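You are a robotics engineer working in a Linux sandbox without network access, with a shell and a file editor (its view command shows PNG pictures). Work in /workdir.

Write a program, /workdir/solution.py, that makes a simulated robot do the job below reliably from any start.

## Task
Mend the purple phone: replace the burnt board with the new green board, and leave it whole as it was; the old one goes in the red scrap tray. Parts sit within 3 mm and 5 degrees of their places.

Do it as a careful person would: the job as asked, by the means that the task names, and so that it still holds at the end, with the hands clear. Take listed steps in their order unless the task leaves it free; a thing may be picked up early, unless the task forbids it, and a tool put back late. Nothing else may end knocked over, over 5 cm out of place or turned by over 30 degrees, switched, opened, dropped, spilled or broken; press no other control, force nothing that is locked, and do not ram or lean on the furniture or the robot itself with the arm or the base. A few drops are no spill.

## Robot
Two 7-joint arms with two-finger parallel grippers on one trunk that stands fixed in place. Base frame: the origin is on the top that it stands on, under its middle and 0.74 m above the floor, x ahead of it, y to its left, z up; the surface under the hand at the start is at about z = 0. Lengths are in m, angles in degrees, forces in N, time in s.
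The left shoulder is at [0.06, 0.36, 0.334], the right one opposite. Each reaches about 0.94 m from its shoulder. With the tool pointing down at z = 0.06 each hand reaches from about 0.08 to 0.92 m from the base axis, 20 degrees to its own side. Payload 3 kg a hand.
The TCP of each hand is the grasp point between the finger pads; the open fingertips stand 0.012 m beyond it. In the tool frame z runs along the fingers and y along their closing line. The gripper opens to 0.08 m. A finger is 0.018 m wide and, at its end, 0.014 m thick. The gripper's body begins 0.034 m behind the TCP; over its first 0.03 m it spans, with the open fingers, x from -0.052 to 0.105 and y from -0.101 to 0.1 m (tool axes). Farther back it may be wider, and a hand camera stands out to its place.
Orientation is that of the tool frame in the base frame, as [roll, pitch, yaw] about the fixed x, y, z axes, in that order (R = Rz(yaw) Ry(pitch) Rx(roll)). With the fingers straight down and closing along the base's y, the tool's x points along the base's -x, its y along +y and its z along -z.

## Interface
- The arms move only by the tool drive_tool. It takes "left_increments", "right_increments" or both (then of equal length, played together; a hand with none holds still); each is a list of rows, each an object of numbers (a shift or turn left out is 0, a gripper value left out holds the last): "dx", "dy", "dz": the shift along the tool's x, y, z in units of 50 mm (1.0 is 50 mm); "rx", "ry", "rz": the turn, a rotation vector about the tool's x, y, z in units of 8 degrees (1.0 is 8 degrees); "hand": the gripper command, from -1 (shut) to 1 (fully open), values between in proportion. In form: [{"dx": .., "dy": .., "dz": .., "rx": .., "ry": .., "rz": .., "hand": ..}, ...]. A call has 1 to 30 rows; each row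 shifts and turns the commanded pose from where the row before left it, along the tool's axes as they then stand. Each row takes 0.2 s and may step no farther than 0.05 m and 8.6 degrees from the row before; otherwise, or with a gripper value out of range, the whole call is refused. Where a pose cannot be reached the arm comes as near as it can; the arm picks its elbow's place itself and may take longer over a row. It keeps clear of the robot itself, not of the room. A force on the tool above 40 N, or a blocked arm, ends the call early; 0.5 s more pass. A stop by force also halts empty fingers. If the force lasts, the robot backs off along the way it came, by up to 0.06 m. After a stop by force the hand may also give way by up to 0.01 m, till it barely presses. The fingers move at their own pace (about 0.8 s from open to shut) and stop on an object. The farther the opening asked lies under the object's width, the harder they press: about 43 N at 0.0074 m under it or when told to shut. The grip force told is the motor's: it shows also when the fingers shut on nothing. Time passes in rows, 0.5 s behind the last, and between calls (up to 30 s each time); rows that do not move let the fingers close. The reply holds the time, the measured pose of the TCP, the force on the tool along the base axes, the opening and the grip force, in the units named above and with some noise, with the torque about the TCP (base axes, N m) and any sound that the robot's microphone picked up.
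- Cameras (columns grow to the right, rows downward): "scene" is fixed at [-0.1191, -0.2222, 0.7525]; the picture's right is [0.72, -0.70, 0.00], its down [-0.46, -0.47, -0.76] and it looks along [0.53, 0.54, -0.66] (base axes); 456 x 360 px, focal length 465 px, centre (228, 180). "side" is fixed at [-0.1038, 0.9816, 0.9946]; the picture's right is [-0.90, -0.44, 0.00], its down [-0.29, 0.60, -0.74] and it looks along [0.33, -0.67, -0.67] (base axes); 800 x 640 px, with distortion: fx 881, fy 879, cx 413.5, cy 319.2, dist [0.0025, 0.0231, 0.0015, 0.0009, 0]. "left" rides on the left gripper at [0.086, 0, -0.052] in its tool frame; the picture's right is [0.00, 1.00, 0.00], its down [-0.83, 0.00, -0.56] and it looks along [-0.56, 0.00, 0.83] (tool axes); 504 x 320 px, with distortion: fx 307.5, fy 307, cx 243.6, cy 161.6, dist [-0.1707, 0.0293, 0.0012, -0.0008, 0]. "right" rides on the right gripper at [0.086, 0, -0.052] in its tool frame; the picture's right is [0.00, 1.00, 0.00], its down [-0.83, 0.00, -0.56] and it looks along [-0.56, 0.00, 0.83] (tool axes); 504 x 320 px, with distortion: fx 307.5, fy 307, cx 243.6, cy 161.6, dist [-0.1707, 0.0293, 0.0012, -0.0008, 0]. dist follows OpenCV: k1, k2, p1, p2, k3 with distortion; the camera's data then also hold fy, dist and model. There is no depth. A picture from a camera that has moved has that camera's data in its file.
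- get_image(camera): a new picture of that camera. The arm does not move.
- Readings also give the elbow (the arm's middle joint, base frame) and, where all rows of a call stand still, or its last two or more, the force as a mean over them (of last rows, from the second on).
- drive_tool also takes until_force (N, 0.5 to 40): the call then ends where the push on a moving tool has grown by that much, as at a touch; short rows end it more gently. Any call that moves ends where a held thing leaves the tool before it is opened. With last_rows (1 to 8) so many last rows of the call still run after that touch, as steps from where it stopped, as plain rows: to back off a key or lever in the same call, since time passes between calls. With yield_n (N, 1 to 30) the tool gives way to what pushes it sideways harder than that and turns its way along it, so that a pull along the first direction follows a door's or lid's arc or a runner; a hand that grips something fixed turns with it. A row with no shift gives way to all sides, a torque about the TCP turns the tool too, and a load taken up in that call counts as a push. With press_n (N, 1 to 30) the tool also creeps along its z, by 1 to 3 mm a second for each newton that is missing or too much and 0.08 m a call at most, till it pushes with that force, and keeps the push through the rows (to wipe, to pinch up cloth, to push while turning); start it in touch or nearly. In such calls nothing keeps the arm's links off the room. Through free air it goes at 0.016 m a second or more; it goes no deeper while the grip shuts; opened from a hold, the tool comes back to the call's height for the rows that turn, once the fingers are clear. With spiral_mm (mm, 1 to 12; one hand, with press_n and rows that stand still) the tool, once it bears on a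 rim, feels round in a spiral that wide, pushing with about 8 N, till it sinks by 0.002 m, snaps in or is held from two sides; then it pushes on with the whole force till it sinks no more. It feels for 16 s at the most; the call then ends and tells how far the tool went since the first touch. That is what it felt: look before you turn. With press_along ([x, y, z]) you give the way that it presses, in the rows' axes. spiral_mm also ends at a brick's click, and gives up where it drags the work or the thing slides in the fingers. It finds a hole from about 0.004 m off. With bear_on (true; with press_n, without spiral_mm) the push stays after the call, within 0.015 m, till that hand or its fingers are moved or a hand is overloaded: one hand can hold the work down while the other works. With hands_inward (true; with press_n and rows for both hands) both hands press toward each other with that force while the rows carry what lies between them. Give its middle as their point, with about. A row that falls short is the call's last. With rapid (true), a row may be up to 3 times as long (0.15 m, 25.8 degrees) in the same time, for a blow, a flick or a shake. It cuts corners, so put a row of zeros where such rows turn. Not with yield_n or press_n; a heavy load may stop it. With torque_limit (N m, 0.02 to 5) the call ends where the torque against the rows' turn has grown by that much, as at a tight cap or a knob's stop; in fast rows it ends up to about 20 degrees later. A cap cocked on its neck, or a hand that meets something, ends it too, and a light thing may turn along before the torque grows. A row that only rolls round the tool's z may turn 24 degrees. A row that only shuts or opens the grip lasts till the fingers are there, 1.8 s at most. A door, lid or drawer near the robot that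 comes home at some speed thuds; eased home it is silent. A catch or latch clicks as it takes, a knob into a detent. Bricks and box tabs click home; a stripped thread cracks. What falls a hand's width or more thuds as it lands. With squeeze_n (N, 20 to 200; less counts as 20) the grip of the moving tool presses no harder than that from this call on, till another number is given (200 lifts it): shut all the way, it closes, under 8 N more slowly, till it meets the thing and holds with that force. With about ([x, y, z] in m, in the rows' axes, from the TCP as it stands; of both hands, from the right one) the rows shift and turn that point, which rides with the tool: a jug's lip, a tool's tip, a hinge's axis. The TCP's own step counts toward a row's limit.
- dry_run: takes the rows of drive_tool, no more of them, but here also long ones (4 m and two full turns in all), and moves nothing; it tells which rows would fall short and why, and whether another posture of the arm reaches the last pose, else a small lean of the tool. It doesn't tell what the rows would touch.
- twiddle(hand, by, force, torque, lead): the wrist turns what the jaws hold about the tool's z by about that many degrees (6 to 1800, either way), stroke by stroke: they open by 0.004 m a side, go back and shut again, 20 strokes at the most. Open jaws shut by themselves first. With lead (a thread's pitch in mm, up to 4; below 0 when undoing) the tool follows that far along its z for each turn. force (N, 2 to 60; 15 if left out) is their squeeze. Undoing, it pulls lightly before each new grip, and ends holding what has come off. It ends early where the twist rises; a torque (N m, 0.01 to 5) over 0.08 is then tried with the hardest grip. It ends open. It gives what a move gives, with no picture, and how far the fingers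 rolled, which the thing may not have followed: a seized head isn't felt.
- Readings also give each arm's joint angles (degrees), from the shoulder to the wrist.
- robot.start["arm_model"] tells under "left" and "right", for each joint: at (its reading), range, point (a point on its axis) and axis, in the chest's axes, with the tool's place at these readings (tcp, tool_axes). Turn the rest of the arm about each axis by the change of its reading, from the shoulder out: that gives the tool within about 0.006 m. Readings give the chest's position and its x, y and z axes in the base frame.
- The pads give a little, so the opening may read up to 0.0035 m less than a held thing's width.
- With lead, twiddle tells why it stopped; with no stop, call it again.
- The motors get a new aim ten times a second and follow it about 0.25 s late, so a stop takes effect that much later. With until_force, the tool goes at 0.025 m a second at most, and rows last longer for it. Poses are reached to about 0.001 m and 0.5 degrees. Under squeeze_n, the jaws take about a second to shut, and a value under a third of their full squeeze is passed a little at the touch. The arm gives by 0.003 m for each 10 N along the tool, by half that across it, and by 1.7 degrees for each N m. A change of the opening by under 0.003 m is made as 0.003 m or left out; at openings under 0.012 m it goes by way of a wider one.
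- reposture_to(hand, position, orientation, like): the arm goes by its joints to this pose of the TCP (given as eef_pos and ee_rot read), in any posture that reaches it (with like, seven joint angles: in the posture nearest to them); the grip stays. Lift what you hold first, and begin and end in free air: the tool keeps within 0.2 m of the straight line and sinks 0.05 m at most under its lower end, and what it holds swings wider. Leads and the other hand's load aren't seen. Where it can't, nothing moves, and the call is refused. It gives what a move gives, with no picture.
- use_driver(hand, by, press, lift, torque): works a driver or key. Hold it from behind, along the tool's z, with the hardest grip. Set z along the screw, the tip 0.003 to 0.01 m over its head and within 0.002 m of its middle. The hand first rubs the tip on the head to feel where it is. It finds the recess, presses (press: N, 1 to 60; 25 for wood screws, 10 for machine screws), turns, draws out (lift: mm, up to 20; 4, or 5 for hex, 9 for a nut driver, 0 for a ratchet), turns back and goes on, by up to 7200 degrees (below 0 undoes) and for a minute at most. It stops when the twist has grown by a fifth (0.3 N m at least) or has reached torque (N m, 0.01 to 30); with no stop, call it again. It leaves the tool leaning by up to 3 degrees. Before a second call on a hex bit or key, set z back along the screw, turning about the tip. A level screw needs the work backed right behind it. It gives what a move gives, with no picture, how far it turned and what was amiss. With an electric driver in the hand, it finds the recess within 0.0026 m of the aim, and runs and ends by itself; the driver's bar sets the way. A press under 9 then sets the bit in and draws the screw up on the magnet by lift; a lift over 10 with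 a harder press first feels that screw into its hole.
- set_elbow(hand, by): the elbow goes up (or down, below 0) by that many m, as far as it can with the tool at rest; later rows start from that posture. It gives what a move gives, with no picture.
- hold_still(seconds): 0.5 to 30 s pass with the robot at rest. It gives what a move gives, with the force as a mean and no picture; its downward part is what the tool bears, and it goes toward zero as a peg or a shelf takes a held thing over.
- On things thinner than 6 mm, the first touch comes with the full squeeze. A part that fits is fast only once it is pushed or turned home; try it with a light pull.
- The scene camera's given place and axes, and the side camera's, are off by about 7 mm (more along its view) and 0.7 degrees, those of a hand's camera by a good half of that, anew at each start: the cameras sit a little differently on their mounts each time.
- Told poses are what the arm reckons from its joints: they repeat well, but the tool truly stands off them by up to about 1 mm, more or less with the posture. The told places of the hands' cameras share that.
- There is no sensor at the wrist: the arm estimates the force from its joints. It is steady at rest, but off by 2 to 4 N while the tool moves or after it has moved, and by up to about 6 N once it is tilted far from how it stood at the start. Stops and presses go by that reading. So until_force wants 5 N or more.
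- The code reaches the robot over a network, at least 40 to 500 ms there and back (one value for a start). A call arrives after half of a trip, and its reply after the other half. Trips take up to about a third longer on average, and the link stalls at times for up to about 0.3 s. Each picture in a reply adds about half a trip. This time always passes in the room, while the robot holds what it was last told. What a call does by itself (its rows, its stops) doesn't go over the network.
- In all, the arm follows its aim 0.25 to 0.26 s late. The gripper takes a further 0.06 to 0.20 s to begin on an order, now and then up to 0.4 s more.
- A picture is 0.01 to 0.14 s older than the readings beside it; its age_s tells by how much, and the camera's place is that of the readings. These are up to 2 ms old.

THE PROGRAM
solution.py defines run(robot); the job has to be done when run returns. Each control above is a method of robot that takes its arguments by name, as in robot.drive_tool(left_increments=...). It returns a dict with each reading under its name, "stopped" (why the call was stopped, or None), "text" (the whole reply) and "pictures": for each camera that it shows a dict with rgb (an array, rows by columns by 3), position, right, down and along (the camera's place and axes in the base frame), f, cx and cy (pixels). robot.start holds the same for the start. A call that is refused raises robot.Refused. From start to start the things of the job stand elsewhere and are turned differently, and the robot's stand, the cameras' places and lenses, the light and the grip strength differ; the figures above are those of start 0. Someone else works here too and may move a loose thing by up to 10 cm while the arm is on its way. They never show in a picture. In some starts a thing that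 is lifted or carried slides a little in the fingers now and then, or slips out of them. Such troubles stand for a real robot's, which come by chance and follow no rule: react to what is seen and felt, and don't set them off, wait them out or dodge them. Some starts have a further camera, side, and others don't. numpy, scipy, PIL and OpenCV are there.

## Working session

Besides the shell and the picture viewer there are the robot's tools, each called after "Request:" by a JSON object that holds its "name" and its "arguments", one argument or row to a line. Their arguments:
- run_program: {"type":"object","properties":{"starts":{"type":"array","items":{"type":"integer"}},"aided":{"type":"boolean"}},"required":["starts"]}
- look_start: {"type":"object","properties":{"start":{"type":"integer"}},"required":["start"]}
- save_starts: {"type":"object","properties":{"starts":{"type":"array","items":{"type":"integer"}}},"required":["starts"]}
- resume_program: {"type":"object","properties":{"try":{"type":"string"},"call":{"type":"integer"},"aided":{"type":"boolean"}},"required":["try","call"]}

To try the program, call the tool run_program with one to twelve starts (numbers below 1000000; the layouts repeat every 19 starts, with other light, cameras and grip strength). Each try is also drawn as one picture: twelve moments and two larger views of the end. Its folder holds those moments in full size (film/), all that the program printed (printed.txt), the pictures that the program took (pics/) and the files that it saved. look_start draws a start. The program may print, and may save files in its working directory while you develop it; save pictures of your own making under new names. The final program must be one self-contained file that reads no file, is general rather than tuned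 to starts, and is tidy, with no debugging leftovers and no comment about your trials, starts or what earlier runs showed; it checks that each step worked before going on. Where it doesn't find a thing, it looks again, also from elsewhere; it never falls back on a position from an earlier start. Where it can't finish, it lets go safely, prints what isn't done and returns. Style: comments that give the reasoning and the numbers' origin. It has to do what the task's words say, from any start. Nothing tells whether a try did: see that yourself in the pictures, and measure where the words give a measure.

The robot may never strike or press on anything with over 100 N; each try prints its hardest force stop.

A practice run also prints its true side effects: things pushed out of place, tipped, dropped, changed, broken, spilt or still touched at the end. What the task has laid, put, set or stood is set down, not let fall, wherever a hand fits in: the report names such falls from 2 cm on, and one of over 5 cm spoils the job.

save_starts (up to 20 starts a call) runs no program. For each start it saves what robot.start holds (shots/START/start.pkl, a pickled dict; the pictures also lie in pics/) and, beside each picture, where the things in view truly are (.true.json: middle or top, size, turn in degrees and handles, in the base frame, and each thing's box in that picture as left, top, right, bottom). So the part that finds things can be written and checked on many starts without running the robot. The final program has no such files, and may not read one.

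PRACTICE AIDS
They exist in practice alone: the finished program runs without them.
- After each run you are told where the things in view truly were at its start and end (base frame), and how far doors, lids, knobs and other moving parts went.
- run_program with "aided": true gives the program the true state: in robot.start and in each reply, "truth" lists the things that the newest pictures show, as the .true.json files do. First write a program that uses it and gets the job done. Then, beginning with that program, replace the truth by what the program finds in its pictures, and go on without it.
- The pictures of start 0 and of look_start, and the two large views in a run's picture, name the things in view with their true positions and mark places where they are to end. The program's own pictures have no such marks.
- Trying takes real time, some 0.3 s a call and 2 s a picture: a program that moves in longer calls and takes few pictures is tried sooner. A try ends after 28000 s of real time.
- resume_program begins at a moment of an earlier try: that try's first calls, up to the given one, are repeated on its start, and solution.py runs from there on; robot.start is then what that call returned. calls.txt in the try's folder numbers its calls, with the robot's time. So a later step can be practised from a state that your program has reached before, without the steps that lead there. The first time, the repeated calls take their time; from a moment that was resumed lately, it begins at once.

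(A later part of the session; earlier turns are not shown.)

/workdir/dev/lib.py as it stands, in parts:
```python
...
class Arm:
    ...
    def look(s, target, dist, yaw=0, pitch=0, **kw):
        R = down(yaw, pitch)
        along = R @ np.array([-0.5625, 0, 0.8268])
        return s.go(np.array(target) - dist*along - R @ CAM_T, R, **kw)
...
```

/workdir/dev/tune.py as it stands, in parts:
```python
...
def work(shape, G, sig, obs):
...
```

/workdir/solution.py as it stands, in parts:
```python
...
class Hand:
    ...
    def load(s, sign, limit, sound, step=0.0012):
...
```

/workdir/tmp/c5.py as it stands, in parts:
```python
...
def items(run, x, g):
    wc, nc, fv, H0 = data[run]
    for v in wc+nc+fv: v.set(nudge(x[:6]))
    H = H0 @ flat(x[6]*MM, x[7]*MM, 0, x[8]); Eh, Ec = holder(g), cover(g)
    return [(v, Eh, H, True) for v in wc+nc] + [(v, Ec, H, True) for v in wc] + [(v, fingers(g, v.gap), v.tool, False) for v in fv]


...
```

```bash
cd /workdir; head -c 1500 runs/014_start16/printed.txt; echo; sed -n '/^def run/,$p' runs/014_start16/solution.py | head -30; python - <<'E'
import json,glob
for s in (0,2,4,11,15,16):
    d={}
    for f in glob.glob('/workdir/shots/%d/pics/*.true.json'%s)+glob.glob('/workdir/shots/%d/*.true.json'%s):
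        j=json.load(open(f)); j=j if isinstance(j,list) else j.get('things',j)
        for t in j: d[t['name']]=t
    print(s,[(k[:18],t.get('centre',t.get('top')),t.get('yaw')) for k,t in d.items()])
E
```

```text
left away | t 2.9 [0.3298, 0.6597, 0.3596] [-179.9, 0.0, -180.0] F [-0.1, 0.0, -1.6] gap 0.08 0.1 []
[46.1, 23.6, 14.9, 132.7, -13.6, 25.0, 72.1]
pitch 0 yaws (-60, -30, 0, 30, 60)
   0.159 0.218 ['B 46', 'B 28', 'B 15', 'B 37', 'B 36']
   0.14 0.16 [' ok ', ' ok ', ' ok ', ' ok ', ' ok ']
   0.17 0.26 ['B 70', 'B 59', 'A 21', 'B 55', 'B 64']
   0.2 0.28 ['B 63', 'B 59', 'B 33', 'B 37', 'B 54']
   0.22 0.32 ['B 75', 'B 76', 'B 56', 'B  5', 'B 61']
   0.26 0.36 ['A 67', ' ok ', 'B 50', ' ok ', ' ok ']
   0.15 0.05 [' ok ', ' ok ', ' ok ', ' ok ', ' ok ']
   0.15 -0.05 [' ok ', ' ok ', ' ok ', ' ok ', ' ok ']
   0.2 -0.1 [' ok ', ' ok ', ' ok ', ' ok ', ' ok ']
   0.24 -0.14 [' ok ', ' ok ', ' ok ', ' ok ', ' ok ']
   0.28 -0.2 [' ok ', ' ok ', ' ok ', ' ok ', ' ok ']
   0.33 -0.25 [' ok ', ' ok ', ' ok ', ' ok ', ' ok ']
pitch 15 yaws (-60, -30, 0, 30, 60)
   0.159 0.218 ['B 27', 'B 15', ' ok ', 'B 34', 'B 44']
   0.14 0.16 [' ok ', ' ok ', ' ok ', ' ok ', ' ok ']
   0.17 0.26 ['B 53', 'B 47', 'B 17', 'B 49', 'B 63']
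   0.2 0.28 ['B 44', 'B 43', 'B 22', 'B 25', 'B 53']
   0.22 0.32 ['A 10', 'B 54', 'B 43', ' ok ', 'B 55']
   0.26 0.36 ['A 10', ' ok ', ' ok ', ' ok ', ' ok ']
   0.15 0.05 [' ok ', ' ok ', ' ok ', ' ok ', ' ok ']
   0.15 -0.05 [' ok ', ' ok ', ' ok ', ' ok ', ' ok ']
   0.2 -0.1 [' ok ', ' ok ', ' ok ', ' ok ', ' ok ']
   0.24 -0.14 [' ok ', ' ok ', ' ok ', ' ok ', ' ok ']
   0.28 -0.2 [' ok ', ' ok ', ' ok ', ' ok ', ' ok ']
   0.33 -0.25 [' ok ', ' ok ', ' ok 
def run(robot):
    L = Hand(robot, 'left'); A = Hand(robot, 'right')
    L.move([L.p[0], L.p[1], 0.36]); L.move([0.33, 0.66, 0.36]); L.say('left away')
    A.move([A.p[0], A.p[1], 0.34])
    r = robot.reposture_to(hand='right', position=[0.33, 0.10, 0.30], orientation=[180, 0, 180], like=[50, 0, 10, 120, 0, 55, 65])
    A.note(r); A.aim, A.aim_R = A.p, A.R
    A.move([0.30, 0.10, 0.07]); print(A.reply['right_joint angles'])
    def test(x, y, z, R):
        t = robot.dry_run(right_increments=[rowto(A, [x, y, z], R)])['text']
        if 'short' not in t: return ' ok '
        k = 'B' if "robot's body" in t else 'A' if 'other arm' in t else 'J'
        import re
        return k + '%3d' % (1000*float(re.search(r'short by ([0-9.]+)', t).group(1)))
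    for base in (0, 150):
        if base:
            A.move([0.30, 0.10, 0.09], down(90)); A.move([0.30, 0.10, 0.09], down(150)); A.say('turned'); print(A.reply['text'])
        yaws = (-60, -30, 0, 30, 60) if not base else (90, 120, 150, 180, 210)
        for pitch in ((0, 15, 25) if not base else (0, -15)):
            print('pitch', pitch, 'yaws', yaws)
            for x, y in [(0.159, 0.218), (0.14, 0.16), (0.17, 0.26), (0.20, 0.28), (0.22, 0.32), (0.26, 0.36), (0.15, 0.05), (0.15, -0.05), (0.2, -0.1), (0.24, -0.14), (0.28, -0.2), (0.33, -0.25)]:
                print('  ', x, y, [test(x, y, 0.026 if y > 0 else 0.013, down(yaw, pitch)) for yaw in yaws])
0 [('new green board', [0.239, 0.234, 0.016], -79.0), ('purple back cover', [0.325, 0.1, 0.035], -90.0), ('scrap', [0.38, 0.255, 0.004], -90.0), ('leaflet', [0.582, 0.171, 0.133], -93.0), ('red scrap tray', [0.38, 0.255, 0.01], -90.0), ('clamped phone', [0.329, 0.1, 0.019], -90.0), ('port board rest', [0.237, 0.234, 0.007], -79.0)]
2 [('new green board', [0.246, 0.309, 0.016], -95.0), ('purple back cover', [0.325, 0.15, 0.035], -90.0), ('scrap', [0.38, 0.305, 0.004], -90.0), ('leaflet', [0.591, 0.198, 0.133], -95.0), ('clamped phone', [0.329, 0.15, 0.019], -90.0), ('red scrap tray', [0.38, 0.305, 0.01], -90.0), ('green battery cell', [0.286, -0.255, 0.013], -90.0), ('port board rest', [0.243, 0.309, 0.007], -95.0), ('white cell rest', [0.305, -0.255, 0.003], -90.0)]
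4 [('new green board', [0.312, 0.246, 0.016], -60.0), ('purple back cover', [0.325, 0.05, 0.035], -90.0), ('scrap', [0.165, 0.187, 0.004], 65.0), ('leaflet', [0.561, 0.028, 0.133], -88.0), ('clamped phone', [0.329, 0.05, 0.019], -90.0), ('port board rest', [0.31, 0.244, 0.007], -60.0)]
11 [('new green board', [0.245, 0.229, 0.016], -94.0), ('purple back cover', [0.325, 0.05, 0.035], -90.0), ('scrap', [0.371, 0.175, 0.004], -170.0), ('leaflet', [0.57, -0.023, 0.133], -97.0), ('clamped phone', [0.329, 0.05, 0.019], -90.0), ('red scrap tray', [0.371, 0.175, 0.01], -170.0), ('port board rest', [0.242, 0.229, 0.007], -94.0)]
15 [('new green board', [0.272, 0.305, 0.016], -115.0), ('purple back cover', [0.325, 0.1, 0.035], -90.0), ('scrap', [0.38, 0.255, 0.004], -90.0), ('leaflet', [0.591, 0.223, 0.133], -91.0), ('clamped phone', [0.329, 0.1, 0.019], -90.0), ('port board rest', [0.27, 0.306, 0.007], -115.0), ('red scrap tray', [0.38, 0.255, 0.01], -90.0), ('green battery cell', [0.324, -0.305, 0.013], -90.0)]
16 [('new green board', [0.166, 0.218, 0.016], -89.0), ('purple back cover', [0.275, 0.1, 0.035], -90.0), ('scrap', [0.33, 0.255, 0.004], -90.0), ('leaflet', [0.568, 0.176, 0.133], -91.0), ('clamped phone', [0.279, 0.1, 0.019], -90.0), ('red scrap tray', [0.33, 0.255, 0.01], -90.0)]
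```

View /workdir/start0/pics/000_side.png

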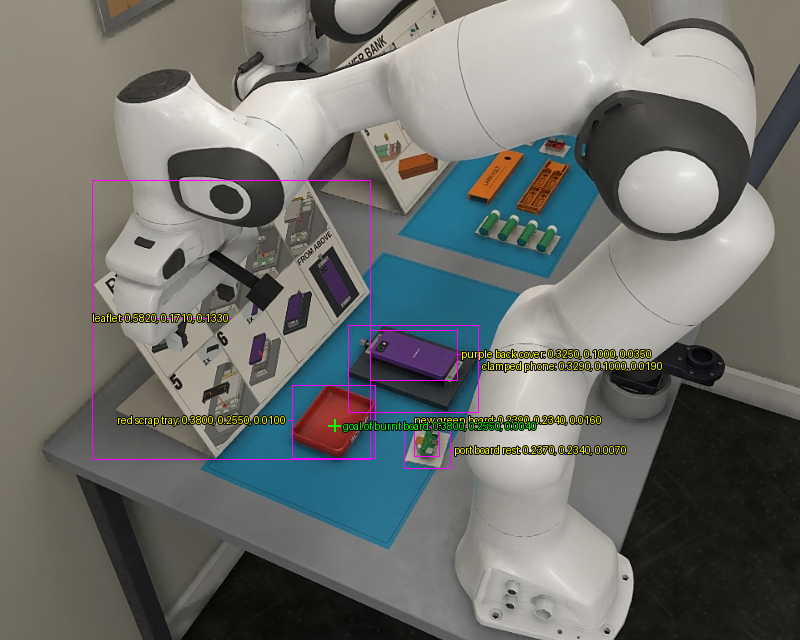

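```bash
mkdir -p /workdir/src; cd /workdir; cat > src/p1_frames.py <<'E'
"""Mend the purple phone: swap its burnt port board for the new green one.

The right hand takes off the cover, the aerial, the battery and the speaker and lays them on the
mat, puts the burnt board in the scrap tray, and then snaps in the new board and the four parts in
reverse order. Everything is found with the right hand's camera, by fitting the things' edges.

Frames are 4 x 4 matrices in m. Drawings of things are in mm. Angles are in degrees.
"""
import re

import cv2
import numpy as np
from numpy.linalg import inv, norm
from scipy.spatial.transform import Rotation

MM = 0.001


class Trouble(Exception):
    """A step did not work. It may be tried again after a new look."""


class Stuck(Exception):
    """The job cannot be finished."""


# ---------------------------------------------------------------------------------------- frames

def pose(shift=(0, 0, 0), spin=(0, 0, 0)):
    frame = np.eye(4)
    frame[:3, :3] = Rotation.from_rotvec(spin, degrees=True).as_matrix()
    frame[:3, 3] = shift
    return frame


def level(x, y, z=0.0, yaw=0.0):
    return pose((x, y, z), (0, 0, yaw))


def up(height):
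    return level(0, 0, height)


def down(x, y, z, yaw=0.0, lean=0.0):
    """The tool pointing down. A lean above 0 turns its camera toward straight down."""
    return level(x, y, z, yaw) @ pose(spin=(0, 180 + lean, 0))


def nudge(change):
    """A frame from three shifts in mm and three turns in degrees."""
    return pose(np.asarray(change[:3]) * MM, change[3:])


def at_height(frame, z):
    return up(z - frame[2, 3]) @ frame


def apply(frame, points):
    return points @ frame[:3, :3].T + frame[:3, 3]


def spin_of(frame):
    return Rotation.from_matrix(frame[:3, :3]).as_rotvec(degrees=True)


def yaw_of(frame):
    """Taken from the y axis, which a thing shares with the tool that holds it."""
    return np.degrees(np.arctan2(-frame[0, 1], frame[1, 1]))


def tilt_of(frame):
    return np.degrees(np.arccos(min(abs(frame[2, 2]), 1.0)))


def wrap(angle):
    return (angle + 180) % 360 - 180


def close_to(a, b, distance, angle):
    return norm(a[:3, 3] - b[:3, 3]) < distance and norm(spin_of(inv(a) @ b)) < angle


E
cat > src/p2_shapes.py <<'E'
# -------------------------------------------------------------------------------------- drawings

# Typical colours in the hand camera. Only differences between them are used, so the light's
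# brightness and cast hardly matter.
COLOURS = dict(blue=(25, 110, 150), black=(20, 20, 20), dark=(50, 50, 55), grey=(100, 100, 105),
               silver=(160, 160, 160), white=(190, 190, 190), purple=(80, 40, 120),
               gold=(150, 110, 35), green=(30, 105, 50), brown=(70, 45, 25), red=(150, 30, 25))


class Shape:
    """A thing drawn from above: coloured patches to find it by, and edge points to measure it by.

    Edges run anticlockwise round their inside. Each point has a tangent, the step in colour from
    inside to outside (none for an outline, which may stand before anything), and a drop: where a
    side wall faces the camera, the outline is the wall's foot, that much lower.
    """

    def __init__(self, top=0.0):
        self.top = top * MM
        self.patches = []
        self.edges = np.zeros((0, 10))

    def patch(self, x0, x1, y0, y1, colour):
        self.patches.append((x0 * MM, x1 * MM, y0 * MM, y1 * MM, COLOURS[colour]))

    def point(self, place, tangent, colours, drop=0.0):
        step = np.zeros(3)
        if colours:
            inside, outside = colours.split()
            step = np.subtract(COLOURS[outside], COLOURS[inside])
            step = step / norm(step)
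        self.edges = np.vstack([self.edges, np.r_[np.multiply(place, MM), tangent, step, drop * MM]])

    def line(self, a, b, count, colours=None, drop=0.0):
        run = np.subtract(b, a)
        for share in (np.arange(count) + 0.5) / count:
            self.point(a + share * run, run / norm(run), colours, drop)

    def box(self, x0, x1, y0, y1, z, sides, colours=None, drop=0.0, corner=1.0):
        """sides gives the number of points on the near, left, far and right side."""
        ends = (((x0, y1 - corner), (x0, y0 + corner)), ((x1 - corner, y1), (x0 + corner, y1)),
                ((x1, y0 + corner), (x1, y1 - corner)), ((x0 + corner, y0), (x1 - corner, y0)))
        for (a, b), count in zip(ends, sides):
            self.line((*a, z), (*b, z), count, colours, drop)

    def arc(self, x, y, radius, z, angles, colours):
        for a in np.radians(angles):
            self.point((x + radius * np.cos(a), y + radius * np.sin(a), z),
                       (-np.sin(a), np.cos(a), 0), colours)

    def bounds(self):
        """x0, x1, y0, y1 of the whole thing, in m."""
        sides = np.array([patch[:4] for patch in self.patches])
        return sides[:, 0].min(), sides[:, 1].max(), sides[:, 2].min(), sides[:, 3].max()


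# All dimensions below were measured in close pictures of the calibrated hand camera. A drawing's
# x runs along the phone toward its lens, its y to the left and its z up from the thing's underside.

def draw_fingers(gap):
    """In the tool frame: the pads' tips, and the seams between the pads and their white backs."""
    shape, half = Shape(), gap / 2 / MM
    shape.line((9, half + 7.5, 9.5), (9, half + 2, 9.5), 5, "black silver")
    shape.line((9, -half - 2, 9.5), (9, -half - 7.5, 9.5), 5, "black silver")
    shape.line((9, half + 8.76, -2), (9, half + 8.76, 8), 8, "black white")
    shape.line((9, -half - 8.76, 8), (9, -half - 8.76, -2), 8, "black white")
    return shape


def draw_holder():
    """The holder's base and near jaw, which stay in view while the hand works on the phone.

    The base's near edge is left out: its glossy wall mirrors the mat.
    """
    shape = Shape(top=14)
    shape.patch(-85, 85, -60, 60, "dark")
    shape.patch(-75, -63, -24, 24, "silver")
    shape.patch(63, 75, -24, 24, "silver")
    shape.box(-85, 85, -59.7, 59.7, 13.85, (0, 24, 0, 24), "dark blue", drop=13, corner=6)
    shape.box(-74.2, -63.8, -23.65, 23.65, 29.55, (16, 5, 16, 5), "silver dark")
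    return shape


def draw_tray():
    shape = Shape(top=16)
    shape.patch(-42.5, 42.5, -55, 55, "red")
    shape.box(-42.5, 42.5, -55, 55, 20, (16, 12, 16, 12), "red blue", drop=19, corner=12)
    return shape


def draw_cover():
    shape = Shape(top=10.2)
    shape.patch(-63, 63, -29, 29, "purple")
    shape.patch(42, 56, -2.5, 23.5, "black")
    shape.box(-63.1, 62.4, -29, 29, 9.15, (16, 30, 10, 30), drop=7.7, corner=9)
    shape.box(41.8, 56.05, -2.45, 23.4, 10.25, (6, 4, 6, 4), "black purple", corner=2.5)
    for hole in range(-4, 5):
        shape.arc(-52.1, 2.53 * hole, 0.58, 10.25, (0, 90, 180, 270), "black purple")
    return shape


def draw_aerial():
    shape = Shape(top=7.5)
    shape.patch(-11, 11, -26.5, 26.5, "black")
    shape.box(-10.5, 11, -26.3, 26.3, 7.5, (12, 0, 12, 0), drop=1, corner=3)
    for x, y0, y1, count in ((3.6, 11, 22, 6), (-3.15, 4.3, 10, 4), (4.8, -22, -5.6, 9)):
        shape.patch(x - 0.8, x + 0.8, y0, y1, "gold")
        shape.box(x - 0.8, x + 0.8, y0, y1, 7.5, (count, 0, count, 0), "gold dark")
    for y, x0, x1, count in ((22.2, -6.5, 3.4, 6), (10.45, -2.6, 3.6, 3), (-22.1, -6.5, 4.6, 6)):
        shape.patch(x0, x1, y - 0.8, y + 0.8, "gold")
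        shape.box(x0, x1, y - 0.8, y + 0.8, 7.5, (0, count, 0, count), "gold dark")
    return shape


def draw_battery():
    shape = Shape(top=6.2)
    shape.patch(-30.3, 25.4, -22, 22, "silver")
    shape.patch(25.4, 30.8, -22, 22, "gold")
    shape.patch(-25, -18, -13, 13, "grey")
    shape.box(-30.25, 25.4, -21.9, 21.9, 6.2, (0, 18, 0, 18), "silver dark", drop=5.2)
    shape.box(-30.25, 25.4, -21.9, 21.9, 6.2, (14, 0, 0, 0), drop=5.2)
    shape.line((-30.25, 21, 6.2), (-30.25, -21, 6.2), 14, "silver dark")
    shape.line((25.4, 21, 6.2), (25.4, -21, 6.2), 12, "gold silver")
    shape.line((30.85, -21, 6.2), (30.85, 21, 6.2), 8, drop=5.2)
    shape.box(-26, -16.8, -15.5, 15.5, 6.2, (0, 5, 0, 5), "white silver")  # the bar code's label
    shape.line((-17.9, -12, 6.2), (-17.9, 12, 6.2), 12, "dark white")
    return shape


def draw_speaker():
    shape = Shape(top=5.3)
    shape.patch(-4.6, 4.5, -24, 24, "silver")
    shape.patch(-3.2, 3, -9, 9, "dark")
    shape.box(-4.65, 4.45, -24, 24, 5.3, (14, 0, 14, 0), "silver dark", drop=4.4)
    shape.box(-3.23, 3.03, -6.6, 6.6, 5.3, (8, 0, 8, 0), "dark silver", corner=0)
    for side in (1, -1):
        shape.arc(-0.1, 6.6 * side, 3.13, 5.3, side * np.arange(30, 151, 30), "dark silver")
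        shape.arc(-0.1, 18.4 * side, 1.8, 5.3, np.arange(0, 360, 45), "dark silver")
    return shape


def draw_board(plate, blocks, port):
    """Both boards have one outline and differ in colour. The origin lies between the blocks."""
    shape = Shape(top=3)
    shape.patch(-7, 12.3, -23, 23, plate)
    shape.patch(12.3, 22.8, -7, 7, "gold")
    shape.patch(-8.5, -1.3, -4.2, 4.2, port)
    shape.box(12.3, 22.8, -7, 7, 1, (0, 4, 6, 4))  # the flat cable
    shape.line((12.3, 6, 1.2), (12.3, -6, 1.2), 6, "gold " + plate)
    shape.line((18.7, 4.5, 1.1), (18.7, -4.5, 1.1), 5, "white dark")  # its bright pad
    shape.box(-8.5, -1.25, -4.2, 4.2, 4.25, (0, 3, 4, 3), port + " " + plate, drop=1.5)
    for y0, y1, inner in ((13, 23, (0, 0, 5, 5)), (-23, -13, (0, 5, 5, 0))):
        shape.patch(-6, 2.3, y0, y1, blocks)
        shape.box(-5.5, 2.3, y0, y1, 5.7, inner, blocks + " " + plate)
    for y0, y1 in ((7, 23), (-23, -7)):
        shape.box(-7.1, 12.3, y0, y1, 1.25, (5, 0, 5, 0), drop=0.85)
    return shape


E
cat > src/p3_vision.py <<'E'
# ---------------------------------------------------------------------------------------- vision

def camera_frame(picture):
    axes = np.column_stack([picture["right"], picture["down"], picture["along"]])
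    return pose(picture["position"], Rotation.from_matrix(axes).as_rotvec(degrees=True))


class View:
    """A picture of the hand camera, with the tool's frame and opening at that moment."""

    def __init__(self, picture, tool, gap, mount):
        self.rgb = picture["rgb"].astype(np.float32)
        self.lens, self.tool, self.gap = picture, tool, gap
        self.set_mount(mount)

    def set_mount(self, mount):
        self.camera = self.tool @ mount
        self.into_camera = inv(self.camera)

    def project(self, points):
        lens, ray = self.lens, apply(self.into_camera, points)
        depth = np.maximum(ray[..., 2], 0.001)
        x, y = ray[..., 0] / depth, ray[..., 1] / depth
        k1, k2, p1, p2, k3 = lens.get("dist", np.zeros(5))
        r2 = np.minimum(x * x + y * y, 2.0)  # the lens formula folds back far outside the picture
        gain = 1 + r2 * (k1 + r2 * (k2 + r2 * k3))
        u = x * gain + 2 * p1 * x * y + p2 * (r2 + 2 * x * x)
        v = y * gain + 2 * p2 * x * y + p1 * (r2 + 2 * y * y)
        return np.stack([lens["f"] * u + lens["cx"], lens.get("fy", lens["f"]) * v + lens["cy"]], -1)

    def shows(self, points, behind_fingers=False):
        """Which points lie in the picture and, unless that is allowed, not behind a finger."""
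        pixels = self.project(points)
        seen = ((pixels > 3) & (pixels < np.subtract(self.rgb.shape[1::-1], 4))).all(-1)
        if not behind_fingers:
            into_tool = inv(self.tool)
            eye = apply(into_tool, self.camera[:3, 3])
            ray = apply(into_tool, points) - eye
            for x in (0.009, 0.0, -0.009):  # a finger's front, middle and back
                share = (x - eye[0]) / np.minimum(ray[..., 0], -1e-6)
                y = np.abs(eye[1] + share * ray[..., 1]) - self.gap / 2
                z = eye[2] + share * ray[..., 2]
                thick = np.where(z < -0.004, 0.04, 0.015)  # it widens above its pad
                seen &= ~((share < 1.02) & (z < 0.013) & (y > -0.0008) & (y < thick))
        return seen

    def colours(self, points):
        pixels = self.project(points).astype(np.float32)
        return cv2.remap(self.rgb, pixels[..., 0], pixels[..., 1], cv2.INTER_LINEAR)


class Match:
    """The picture's edges that lie within reach pixels of a shape's points, sought across them."""

    def __init__(self, view, shape, frame, reach):
        place, tangent, step, drop = np.split(shape.edges, (3, 6, 9), axis=1)
        eye = apply(inv(frame), view.camera[:3, 3])
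        wall_shows = ((eye - place) * np.cross(tangent, (0, 0, 1))).sum(1, keepdims=True) > 0
        self.points = place - wall_shows * drop * (0, 0, 1)
        pixels = view.project(apply(frame, self.points))
        along = view.project(apply(frame, self.points + 0.1 * MM * tangent)) - pixels
        along /= norm(along, axis=1, keepdims=True) + 1e-12
        self.across = np.c_[-along[:, 1], along[:, 0]]

        # Colour profiles in half pixels, each a mean over 4 px along the edge against the grain.
        offsets = np.arange(-reach - 1.5, reach + 1.6, 0.5)
        grid = (pixels[:, None, None] + offsets[:, None, None] * self.across[:, None, None]
                + np.arange(-1.5, 2)[:, None] * along[:, None, None])
        grid = grid.reshape(len(place), -1, 2).astype(np.float32)
        profile = cv2.remap(view.rgb, grid[..., 0], grid[..., 1], cv2.INTER_CUBIC,
                            borderMode=cv2.BORDER_REPLICATE).reshape(len(place), -1, 4, 3).mean(2)
        slope = (profile[:, 4:] + profile[:, 3:-1] - profile[:, 1:-3] - profile[:, :-4]) / 2
        slope = np.where(step.any(1, keepdims=True), (slope * step[:, None]).sum(2),
                         norm(slope, axis=2))

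        # The strongest peak, nearer ones preferred, placed finely by a parabola.
        before, peak, after, offsets = slope[:, :-2], slope[:, 1:-1], slope[:, 2:], offsets[3:-3]
        peak = np.where((peak >= before) & (peak > after), peak, 0)
        index = (peak * np.exp(-0.5 * (offsets / (0.8 * reach)) ** 2)).argmax(1)
        before, peak, after = (a[np.arange(len(place)), index] for a in (before, peak, after))
        fine = 0.25 * (before - after) / np.minimum(before - 2 * peak + after, -1e-6)
        miss = offsets[index] + np.clip(fine, -0.25, 0.25)
        self.found = pixels + miss[:, None] * self.across

        # The grain gives steps of up to about 4 grey levels. A shape without patches is the
        # fingers' own, which they cannot hide.
        self.seen = view.shows(apply(frame, self.points), behind_fingers=not shape.patches)
        self.weight = self.seen * np.clip((peak - 4) / 15, 0, 1)
        self.agrees = self.seen & (peak > 7) & (np.abs(miss) < 1)

    def errors(self, view, frame):
        pixels = view.project(apply(frame, self.points))
        return ((pixels - self.found) * self.across).sum(1) * self.weight


def agreement(sights):
    """The share of the visible edge points that have an edge within a pixel.

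    Half of all points are counted at least, so that a thing mostly out of view can't score high.
    """
    matches = [Match(*sight, reach=2) for sight in sights]
    seen = np.concatenate([match.seen for match in matches])
    return sum(match.agrees.sum() for match in matches) / max(seen.sum(), len(seen) / 2)


def adjust(sights_for, spread, reaches):
    """Finds the numbers that lay drawings on pictures; returns them and the agreement.

    sights_for(numbers) lists (view, shape, frame), and spread is how far each number may be
    expected to lie from 0. The reach narrows from round to round, and so does the error beyond
    which a point counts less (robust Gauss-Newton).
    """
    spread = np.asarray(spread, float)
    unit = np.eye(len(spread))
    scaled = np.zeros(len(spread))
    for reach in reaches:
        matches = [Match(*sight, reach) for sight in sights_for(scaled * spread)]

        def errors(trial):
            return np.concatenate([match.errors(view, frame) for match, (view, _, frame)
                                   in zip(matches, sights_for(trial * spread))])

        error = errors(scaled)
        slopes = np.column_stack([(errors(scaled + 0.001 * e) - error) / 0.001 for e in unit])
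        for _ in range(5):
            weighted = slopes.T / (1 + (error / (0.2 * reach)) ** 2)
            change = np.linalg.solve(weighted @ slopes + unit, weighted @ error + scaled)
            scaled, error = scaled - change, error - slopes @ change
    return scaled * spread, agreement(sights_for(scaled * spread))


# How far a thing may be from where it is thought to be: shifts in mm, turns in degrees.
LYING = (4, 4, 0.3, 0.2, 0.2, 4)
HELD = (3, 1, 1, 2.5, 2.5, 2.5)
ASKEW = (4, 4, 4, 10, 10, 6)


def refine(view, shape, frame, spread, reaches=(7, 5, 3, 2, 2)):
    """The shape's frame as the picture shows it, starting from a near guess, and its agreement."""
    change, score = adjust(lambda change: [(view, shape, frame @ nudge(change))], spread, reaches)
    return frame @ nudge(change), score


def guesses(view, shape, around, radius, turn=180, count=5):
    """Level frames near the frame around where the view, seen from above, looks like the shape."""
    x0, x1, y0, y1 = shape.bounds()
    cell = max(x1 - x0, y1 - y0) / 45
    xs, ys = np.arange(x0 - 3 * cell, x1 + 3.5 * cell, cell), np.arange(y0 - 3 * cell, y1 + 3.5 * cell, cell)
    templates = []
    for ground in ("blue", "grey", "dark"):  # the mat, the table or the board's rest, the holder
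        template = np.full((len(xs), len(ys), 3), COLOURS[ground], np.float32)
        for a0, a1, b0, b1, colour in shape.patches:
            cover = np.outer(np.clip(np.minimum(xs - a0, a1 - xs) / cell + 0.5, 0, 1),
                             np.clip(np.minimum(ys - b0, b1 - ys) / cell + 0.5, 0, 1))
            template += cover[..., None] * (colour - template)
        templates.append(cv2.GaussianBlur(template, (0, 0), 0.7))

    steps = int(radius / cell)
    wide_x, wide_y = (axis[0] + cell * np.arange(-steps, len(axis) + steps) for axis in (xs, ys))
    plane = np.stack(np.broadcast_arrays(wide_x[:, None], wide_y, shape.top), -1)
    found = []
    for yaw in np.arange(-turn, turn, 9):
        turned = level(*around[:3, 3], yaw_of(around) + yaw)
        points = apply(turned, plane)
        seen, plan = view.shows(points), view.colours(points)
        if not seen.any():
            continue
        plan[~seen] = plan[seen].mean(0)
        plan = cv2.GaussianBlur(plan, (0, 0), 0.7)
        likeness = np.max([cv2.matchTemplate(plan, t, cv2.TM_CCOEFF_NORMED) for t in templates], 0)
        middle = seen[len(xs) // 2:, len(ys) // 2:][:likeness.shape[0], :likeness.shape[1]]
        row, column = np.unravel_index((likeness * middle).argmax(), likeness.shape)
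        found.append((likeness[row, column] * middle[row, column],
                      turned @ level((row - steps) * cell, (column - steps) * cell)))
    best = []
    for _, frame in sorted(found, key=lambda entry: -entry[0]):
        if not any(close_to(frame, other, 0.01, 12) for other in best):
            best.append(frame)
    return best[:count]


E
cat > dev/off.py <<'E'
"""offline helpers on top of the solution's vision code"""
import sys, pickle, glob, time, os
for p in ('p1_frames', 'p2_shapes', 'p3_vision'): exec(open('/workdir/src/%s.py' % p).read())
np.set_printoptions(precision=2, suppress=True, linewidth=200)
RUNS = ['012_start1', '012_start16'] + ['015_start%d' % i for i in (3, 5, 7, 10, 11, 18, 19, 23)]
X = pickle.load(open('/workdir/tmp/mount1.pkl', 'rb'))
def six(f): return np.r_[f[:3, 3]/MM, spin_of(f)]
def F(run, tag): return sorted(glob.glob('/workdir/runs/%s/*%s.pkl' % (run, tag)))
_off = {}
def offset(run):
    if run not in _off:
        r = pickle.load(open(F(run, 'fingers')[-1], 'rb')); q = r['reading']
        T = pose(q['right_eef_pos'], Rotation.from_euler('xyz', q['right_ee_rot'], degrees=True).as_rotvec(degrees=True))
        _off[run] = inv(T) @ camera_frame(r['pictures']['right'])
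    return _off[run]
def views(run, tag):
    out = []
    for f in F(run, tag):
        r = pickle.load(open(f, 'rb')); p = r['pictures']['right']
        v = View(p, camera_frame(p) @ inv(offset(run)), r['reading']['right_finger_gap'], offset(run) @ nudge(X[run][:6]))
        v.truth = r.get('truth', []); v.name = run+'/'+os.path.basename(f)[:-4]; out.append(v)
    return out
NAME = dict(cover='purple', aerial='aerial', battery='silver battery', speaker='speaker', old='burnt', new='new green', tray='red scrap', holder='clamped')
SHAPES = dict(cover=draw_cover(), aerial=draw_aerial(), battery=draw_battery(), speaker=draw_speaker(), old=draw_board('brown', 'gold', 'black'), new=draw_board('green', 'silver', 'silver'), tray=draw_tray(), holder=draw_holder())
def true_frame(v, k):
    for t in v.truth:
        if NAME[k] in t['name']:
            return level(*t['centre'][:2], max(t['foot_top_z'][0], 0), t['yaw']+90) @ level({'old': -0.007, 'new': -0.007, 'holder': -0.004}.get(k, 0), 0)
def canvas(v, scale=3, gamma=0.7):
    return cv2.resize((255*(v.rgb/np.percentile(v.rgb, 99.7)).clip(0, 1)**gamma).astype(np.uint8)[:, :, ::-1].copy(), None, fx=scale, fy=scale, interpolation=cv2.INTER_CUBIC)
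def overlay(v, shape, M, scale=2, im=None):
    if im is None: im = canvas(v, scale)
    m = Match(v, shape, M, 2)
    for p, g, i in zip(v.project(apply(M, m.points)), m.agrees, m.seen):
        if i: cv2.circle(im, tuple(np.round((p+0.5)*scale*4-2).astype(int)), 6, (0, 255, 0) if g else (0, 0, 255), -1, cv2.LINE_AA, 2)
    return im
def tile(ims, cols):
    H = max(i.shape[0] for i in ims); W = max(i.shape[1] for i in ims)
    ims = [cv2.copyMakeBorder(i, 0, H-i.shape[0], 0, W-i.shape[1], 0) for i in ims]
    while len(ims) % cols: ims.append(np.zeros_like(ims[0]))
    return np.vstack([np.hstack(ims[i:i+cols]) for i in range(0, len(ims), cols)])
E
cat > tmp/s1.py <<'E'
exec(open('/workdir/dev/off.py').read())
rng=np.random.default_rng(0)
def fingers(vs, mount):
    sh=[draw_fingers(v.gap) for v in vs]
    best=None
    for along in (-20,-10,0,10,20):
        m0=mount@up(along*MM)
        def sights(c):
            for v in vs: v.set_mount(m0@nudge(c))
            return [(v,s,v.tool) for v,s in zip(vs,sh)]
        c,score=adjust(sights,(5,5,10,.1,.1,.4),(20,14,10,6,4,2))
        if best is None or score>best[0]: best=score,m0@nudge(c)
    return best
for run in RUNS:
    vs=views(run,'survey'); true=offset(run)@nudge(X[run][:6]); t=time.time()
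    s,m=fingers(vs,offset(run)); out=[]
    for i in range(6):
        s2,m2=fingers(vs,true@nudge(np.r_[rng.uniform(-6,6,2),rng.uniform(-25,25),rng.normal(0,.4,3)])); out.append(round(s2,2))
    print(run,round(s,2),six(inv(true)@m),np.array(out),round((time.time()-t)/7,2))
# searches in survey pictures
for k in ('cover','holder','tray','new'):
    print(k)
    for run in RUNS:
        row=[]
        for v in views(run,'survey'):
            t=time.time(); z={'cover':.03,'new':.013}.get(k,0)
            res=sorted([refine(v,SHAPES[k],g,LYING,(5,3,2,2)) for g in guesses(v,SHAPES[k],level(.3,.12,z),.25)],key=lambda e:-e[1])
            T=true_frame(v,k); M,s=res[0]
            e=six(inv(T)@M)[[0,1,5]] if T is not None else None
            wrong=[r[1] for r in res if T is None or norm(r[0][:2,3]-T[:2,3])>.01]
            row.append('%.2f %s w%.2f'%(s,None if e is None else np.round(e).astype(int),max(wrong+[0])))
        print('  ',run,' | '.join(r.ljust(28) for r in row),round(time.time()-t,2))
E
python tmp/s1.py
```

```text
012_start1 0.96 [-0.11 -0.4   0.34 -0.03 -0.03 -0.05] [0.96 0.96 0.96 0.96 0.96 0.96] 0.1
012_start16 1.0 [ 0.12 -0.56  0.15 -0.2   0.09  0.05] [1.   1.   0.69 1.   1.   0.64] 0.1
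015_start3 0.95 [ 0.4  -0.13 -0.1   0.12 -0.1   0.38] [0.95 0.95 0.95 0.95 0.95 0.63] 0.1
015_start5 0.97 [ 1.13 -0.12  1.21 -0.35 -0.25  0.1 ] [0.97 0.97 0.97 0.97 0.97 0.97] 0.11
015_start7 0.99 [ 0.16  1.16  0.63  0.42  0.17 -0.05] [0.99 0.63 0.67 0.99 0.99 0.99] 0.11
015_start10 0.99 [ 0.92  0.79  1.08  0.28 -0.67  0.34] [0.99 0.99 0.99 0.53 0.99 0.97] 0.11
015_start11 0.94 [-0.6   0.27  1.21 -0.24  0.12  0.4 ] [0.94 0.94 0.94 0.86 0.94 0.94] 0.11
015_start18 1.0 [ 0.74 -0.47  0.75  0.1  -0.21  0.19] [1.   0.67 1.   1.   0.65 0.64] 0.11
015_start19 1.0 [ 0.25 -0.48  0.48 -0.32  0.02  0.11] [1. 1. 1. 1. 1. 1.] 0.1
015_start23 0.97 [ 0.12 -0.15  1.57 -0.4  -0.45  0.14] [0.97 0.97 0.97 0.97 0.97 0.97] 0.1
cover
   012_start1 0.64 [-10   0   0] w0.64     | 0.65 [-11   1   0] w0.65     | 0.37 [ 36 133  90] w0.37     1.03
   012_start16 0.58 [  9  -1 180] w0.35     | 0.63 [-9 -1  0] w0.23        | 0.92 [ 1 -1  0] w0.31        0.95
   015_start3 0.65 [-9  0  0] w0.29        | 0.65 [-10   1   0] w0.26     | 0.35 [ 35 132  91] w0.35     1.05
   015_start5 0.63 [-10   0   0] w0.63     | 0.65 [-12   0   0] w0.65     | 0.54 [-11   0   0] w0.54     0.89
   015_start7 0.54 [-11  -1   0] w0.54     | 0.66 [-12   0   0] w0.66     | 0.37 [ 56 133 -90] w0.37     0.85
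   015_start10 0.65 [-11   1   0] w0.65     | 0.66 [-12   1   0] w0.66     | 0.34 [ 56 135 -90] w0.34     0.87
   015_start11 0.61 [-10   1   0] w0.61     | 0.55 [12  1  0] w0.55        | 0.60 [-11   1   0] w0.60     0.87
   015_start18 0.47 [-9  0  0] w0.39        | 0.65 [-10   0   0] w0.65     | 0.33 [ 35 131  91] w0.33     0.9
   015_start19 0.55 [-9 -1  1] w0.38        | 0.58 [11  0  0] w0.58        | 0.73 [-11   0   0] w0.73     0.85
   015_start23 0.64 [-11   0   1] w0.64     | 0.65 [-12   1   0] w0.65     | 0.59 [-11   1   0] w0.59     0.89
holder
   012_start1 0.21 [  61  152 -179] w0.21  | 0.22 [ 56 159 178] w0.22     | 1.00 [0 1 0] w0.09           0.61
   012_start16 1.00 [-1 -1  0] w0.21        | 0.96 [ 0 -1  0] w0.22        | 0.79 [ 1 -1  0] w0.25        0.61
   015_start3 0.13 [ 55 161   0] w0.13     | 0.34 [ 40 170  90] w0.34     | 1.00 [0 0 0] w0.11           0.67
   015_start5 0.09 [ 62 155  70] w0.09     | 0.18 [ 50 169  90] w0.18     | 0.97 [-1  0  0] w0.31        0.66
   015_start7 0.20 [ 56 164  90] w0.20     | 0.48 [-139   -8 -179] w0.48  | 1.00 [-1 -1  0] w0.17        0.7
   015_start10 0.10 [ 57 154   7] w0.10     | 0.18 [ 54 170  90] w0.18     | 1.00 [-1  1  0] w0.06        0.7
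   015_start11 0.31 [ 48  81 -81] w0.31     | 0.26 [ 46 120   1] w0.26     | 0.96 [-1  1  0] w0.39        0.71
   015_start18 0.27 [ 42 158 -12] w0.27     | 0.18 [ 36 151  10] w0.18     | 1.00 [ 0 -1  0] w0.14        0.71
   015_start19 0.22 [ 58 158  91] w0.22     | 0.33 [-137   -2  177] w0.33  | 0.92 [-1  0  0] w0.18        0.68
   015_start23 0.93 [-1  1  0] w0.36        | 0.49 [-139   -6 -180] w0.49  | 1.00 [-1  1  0] w0.21        0.7
tray
   012_start1 1.00 [0 1 0] w0.00           | 0.86 [-1  1  0] w0.00        | 0.62 [0 3 0] w0.00           1.25
   012_start16 0.79 [ -1   1 180] w0.00     | 0.75 [   0   -1 -180] w0.00  | 0.00 [ -1 -35 -90] w0.00     1.32
   015_start3 0.98 [0 1 0] w0.00           | 0.73 [-1  1  0] w0.00        | 0.59 [  -1    0 -180] w0.00  1.33
   015_start5 1.00 [ -1   0 180] w0.00     | 0.86 [ -2   0 180] w0.00     | 0.67 [  -1    2 -180] w0.00  1.29
   015_start7 1.00 [  -1    0 -180] w0.00  | 0.73 [-2 -1  0] w0.00        | 0.65 [ -2   2 180] w0.00     1.31
   015_start10 0.96 [  -1    1 -180] w0.00  | 0.89 [-1  1  0] w0.00        | 0.60 [  -2    3 -180] w0.00  1.35
   015_start11 1.00 [  -1   -1 -180] w0.00  | 0.61 [  -1    1 -180] w0.00  | 0.50 [  -1    0 -180] w0.00  1.4
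   015_start18 0.98 [0 0 0] w0.00           | 0.70 [1 0 0] w0.00           | 0.52 [-1  1  0] w0.00        1.3
   015_start19 0.79 [  -1    0 -180] w0.00  | 0.88 [  -1    0 -179] w0.00  | 0.29 [  0 -21  -5] w0.29     1.26
   015_start23 0.04 [-105  -98 -146] w0.04  | 0.57 [ -64  133 -155] w0.57  | 0.11 [ -20  -12 -128] w0.11  1.16
new
   012_start1 0.99 [0 1 0] w0.52           | 0.95 [0 0 1] w0.33           | 0.89 [0 1 0] w0.48           7.89
   012_start16 0.65 [ 186 -123   -1] w0.65  | 0.28 [  91 -127   -3] w0.28  | 0.47 [ 190 -116   -3] w0.47  7.76
   015_start3 1.00 [ 0  0 -1] w0.53        | 0.87 [0 0 1] w0.39           | 0.95 [-1  0  0] w0.53        7.63
   015_start5 0.97 [-1 -1  0] w0.48        | 0.93 [-1  0  0] w0.40        | 0.37 [ -67 -190  164] w0.37  7.64
   015_start7 0.96 [-2  0  0] w0.47        | 0.87 [-2  0  0] w0.44        | 0.88 [-2  0  0] w0.43        7.37
   015_start10 0.92 [-1  0  1] w0.48        | 0.88 [-1 -1  0] w0.35        | 0.93 [-1 -1  0] w0.38        7.91
   015_start11 0.97 [-2  0 -1] w0.51        | 0.88 [-1  0  1] w0.28        | 0.89 [-2  0  0] w0.44        7.91
   015_start18 0.92 [ 0 -1  0] w0.52        | 0.87 [ 0 -1 -1] w0.40        | 0.87 [ 0 -1  0] w0.48        7.87
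   015_start19 0.87 [-1 -1  0] w0.51        | 0.79 [0 0 0] w0.51           | 0.86 [-1 -1  0] w0.65        7.78
   015_start23 0.93 [-1  2  0] w0.51        | 0.92 [-1  1 -1] w0.41        | 0.82 [-1  2 -1] w0.50        8.16
```

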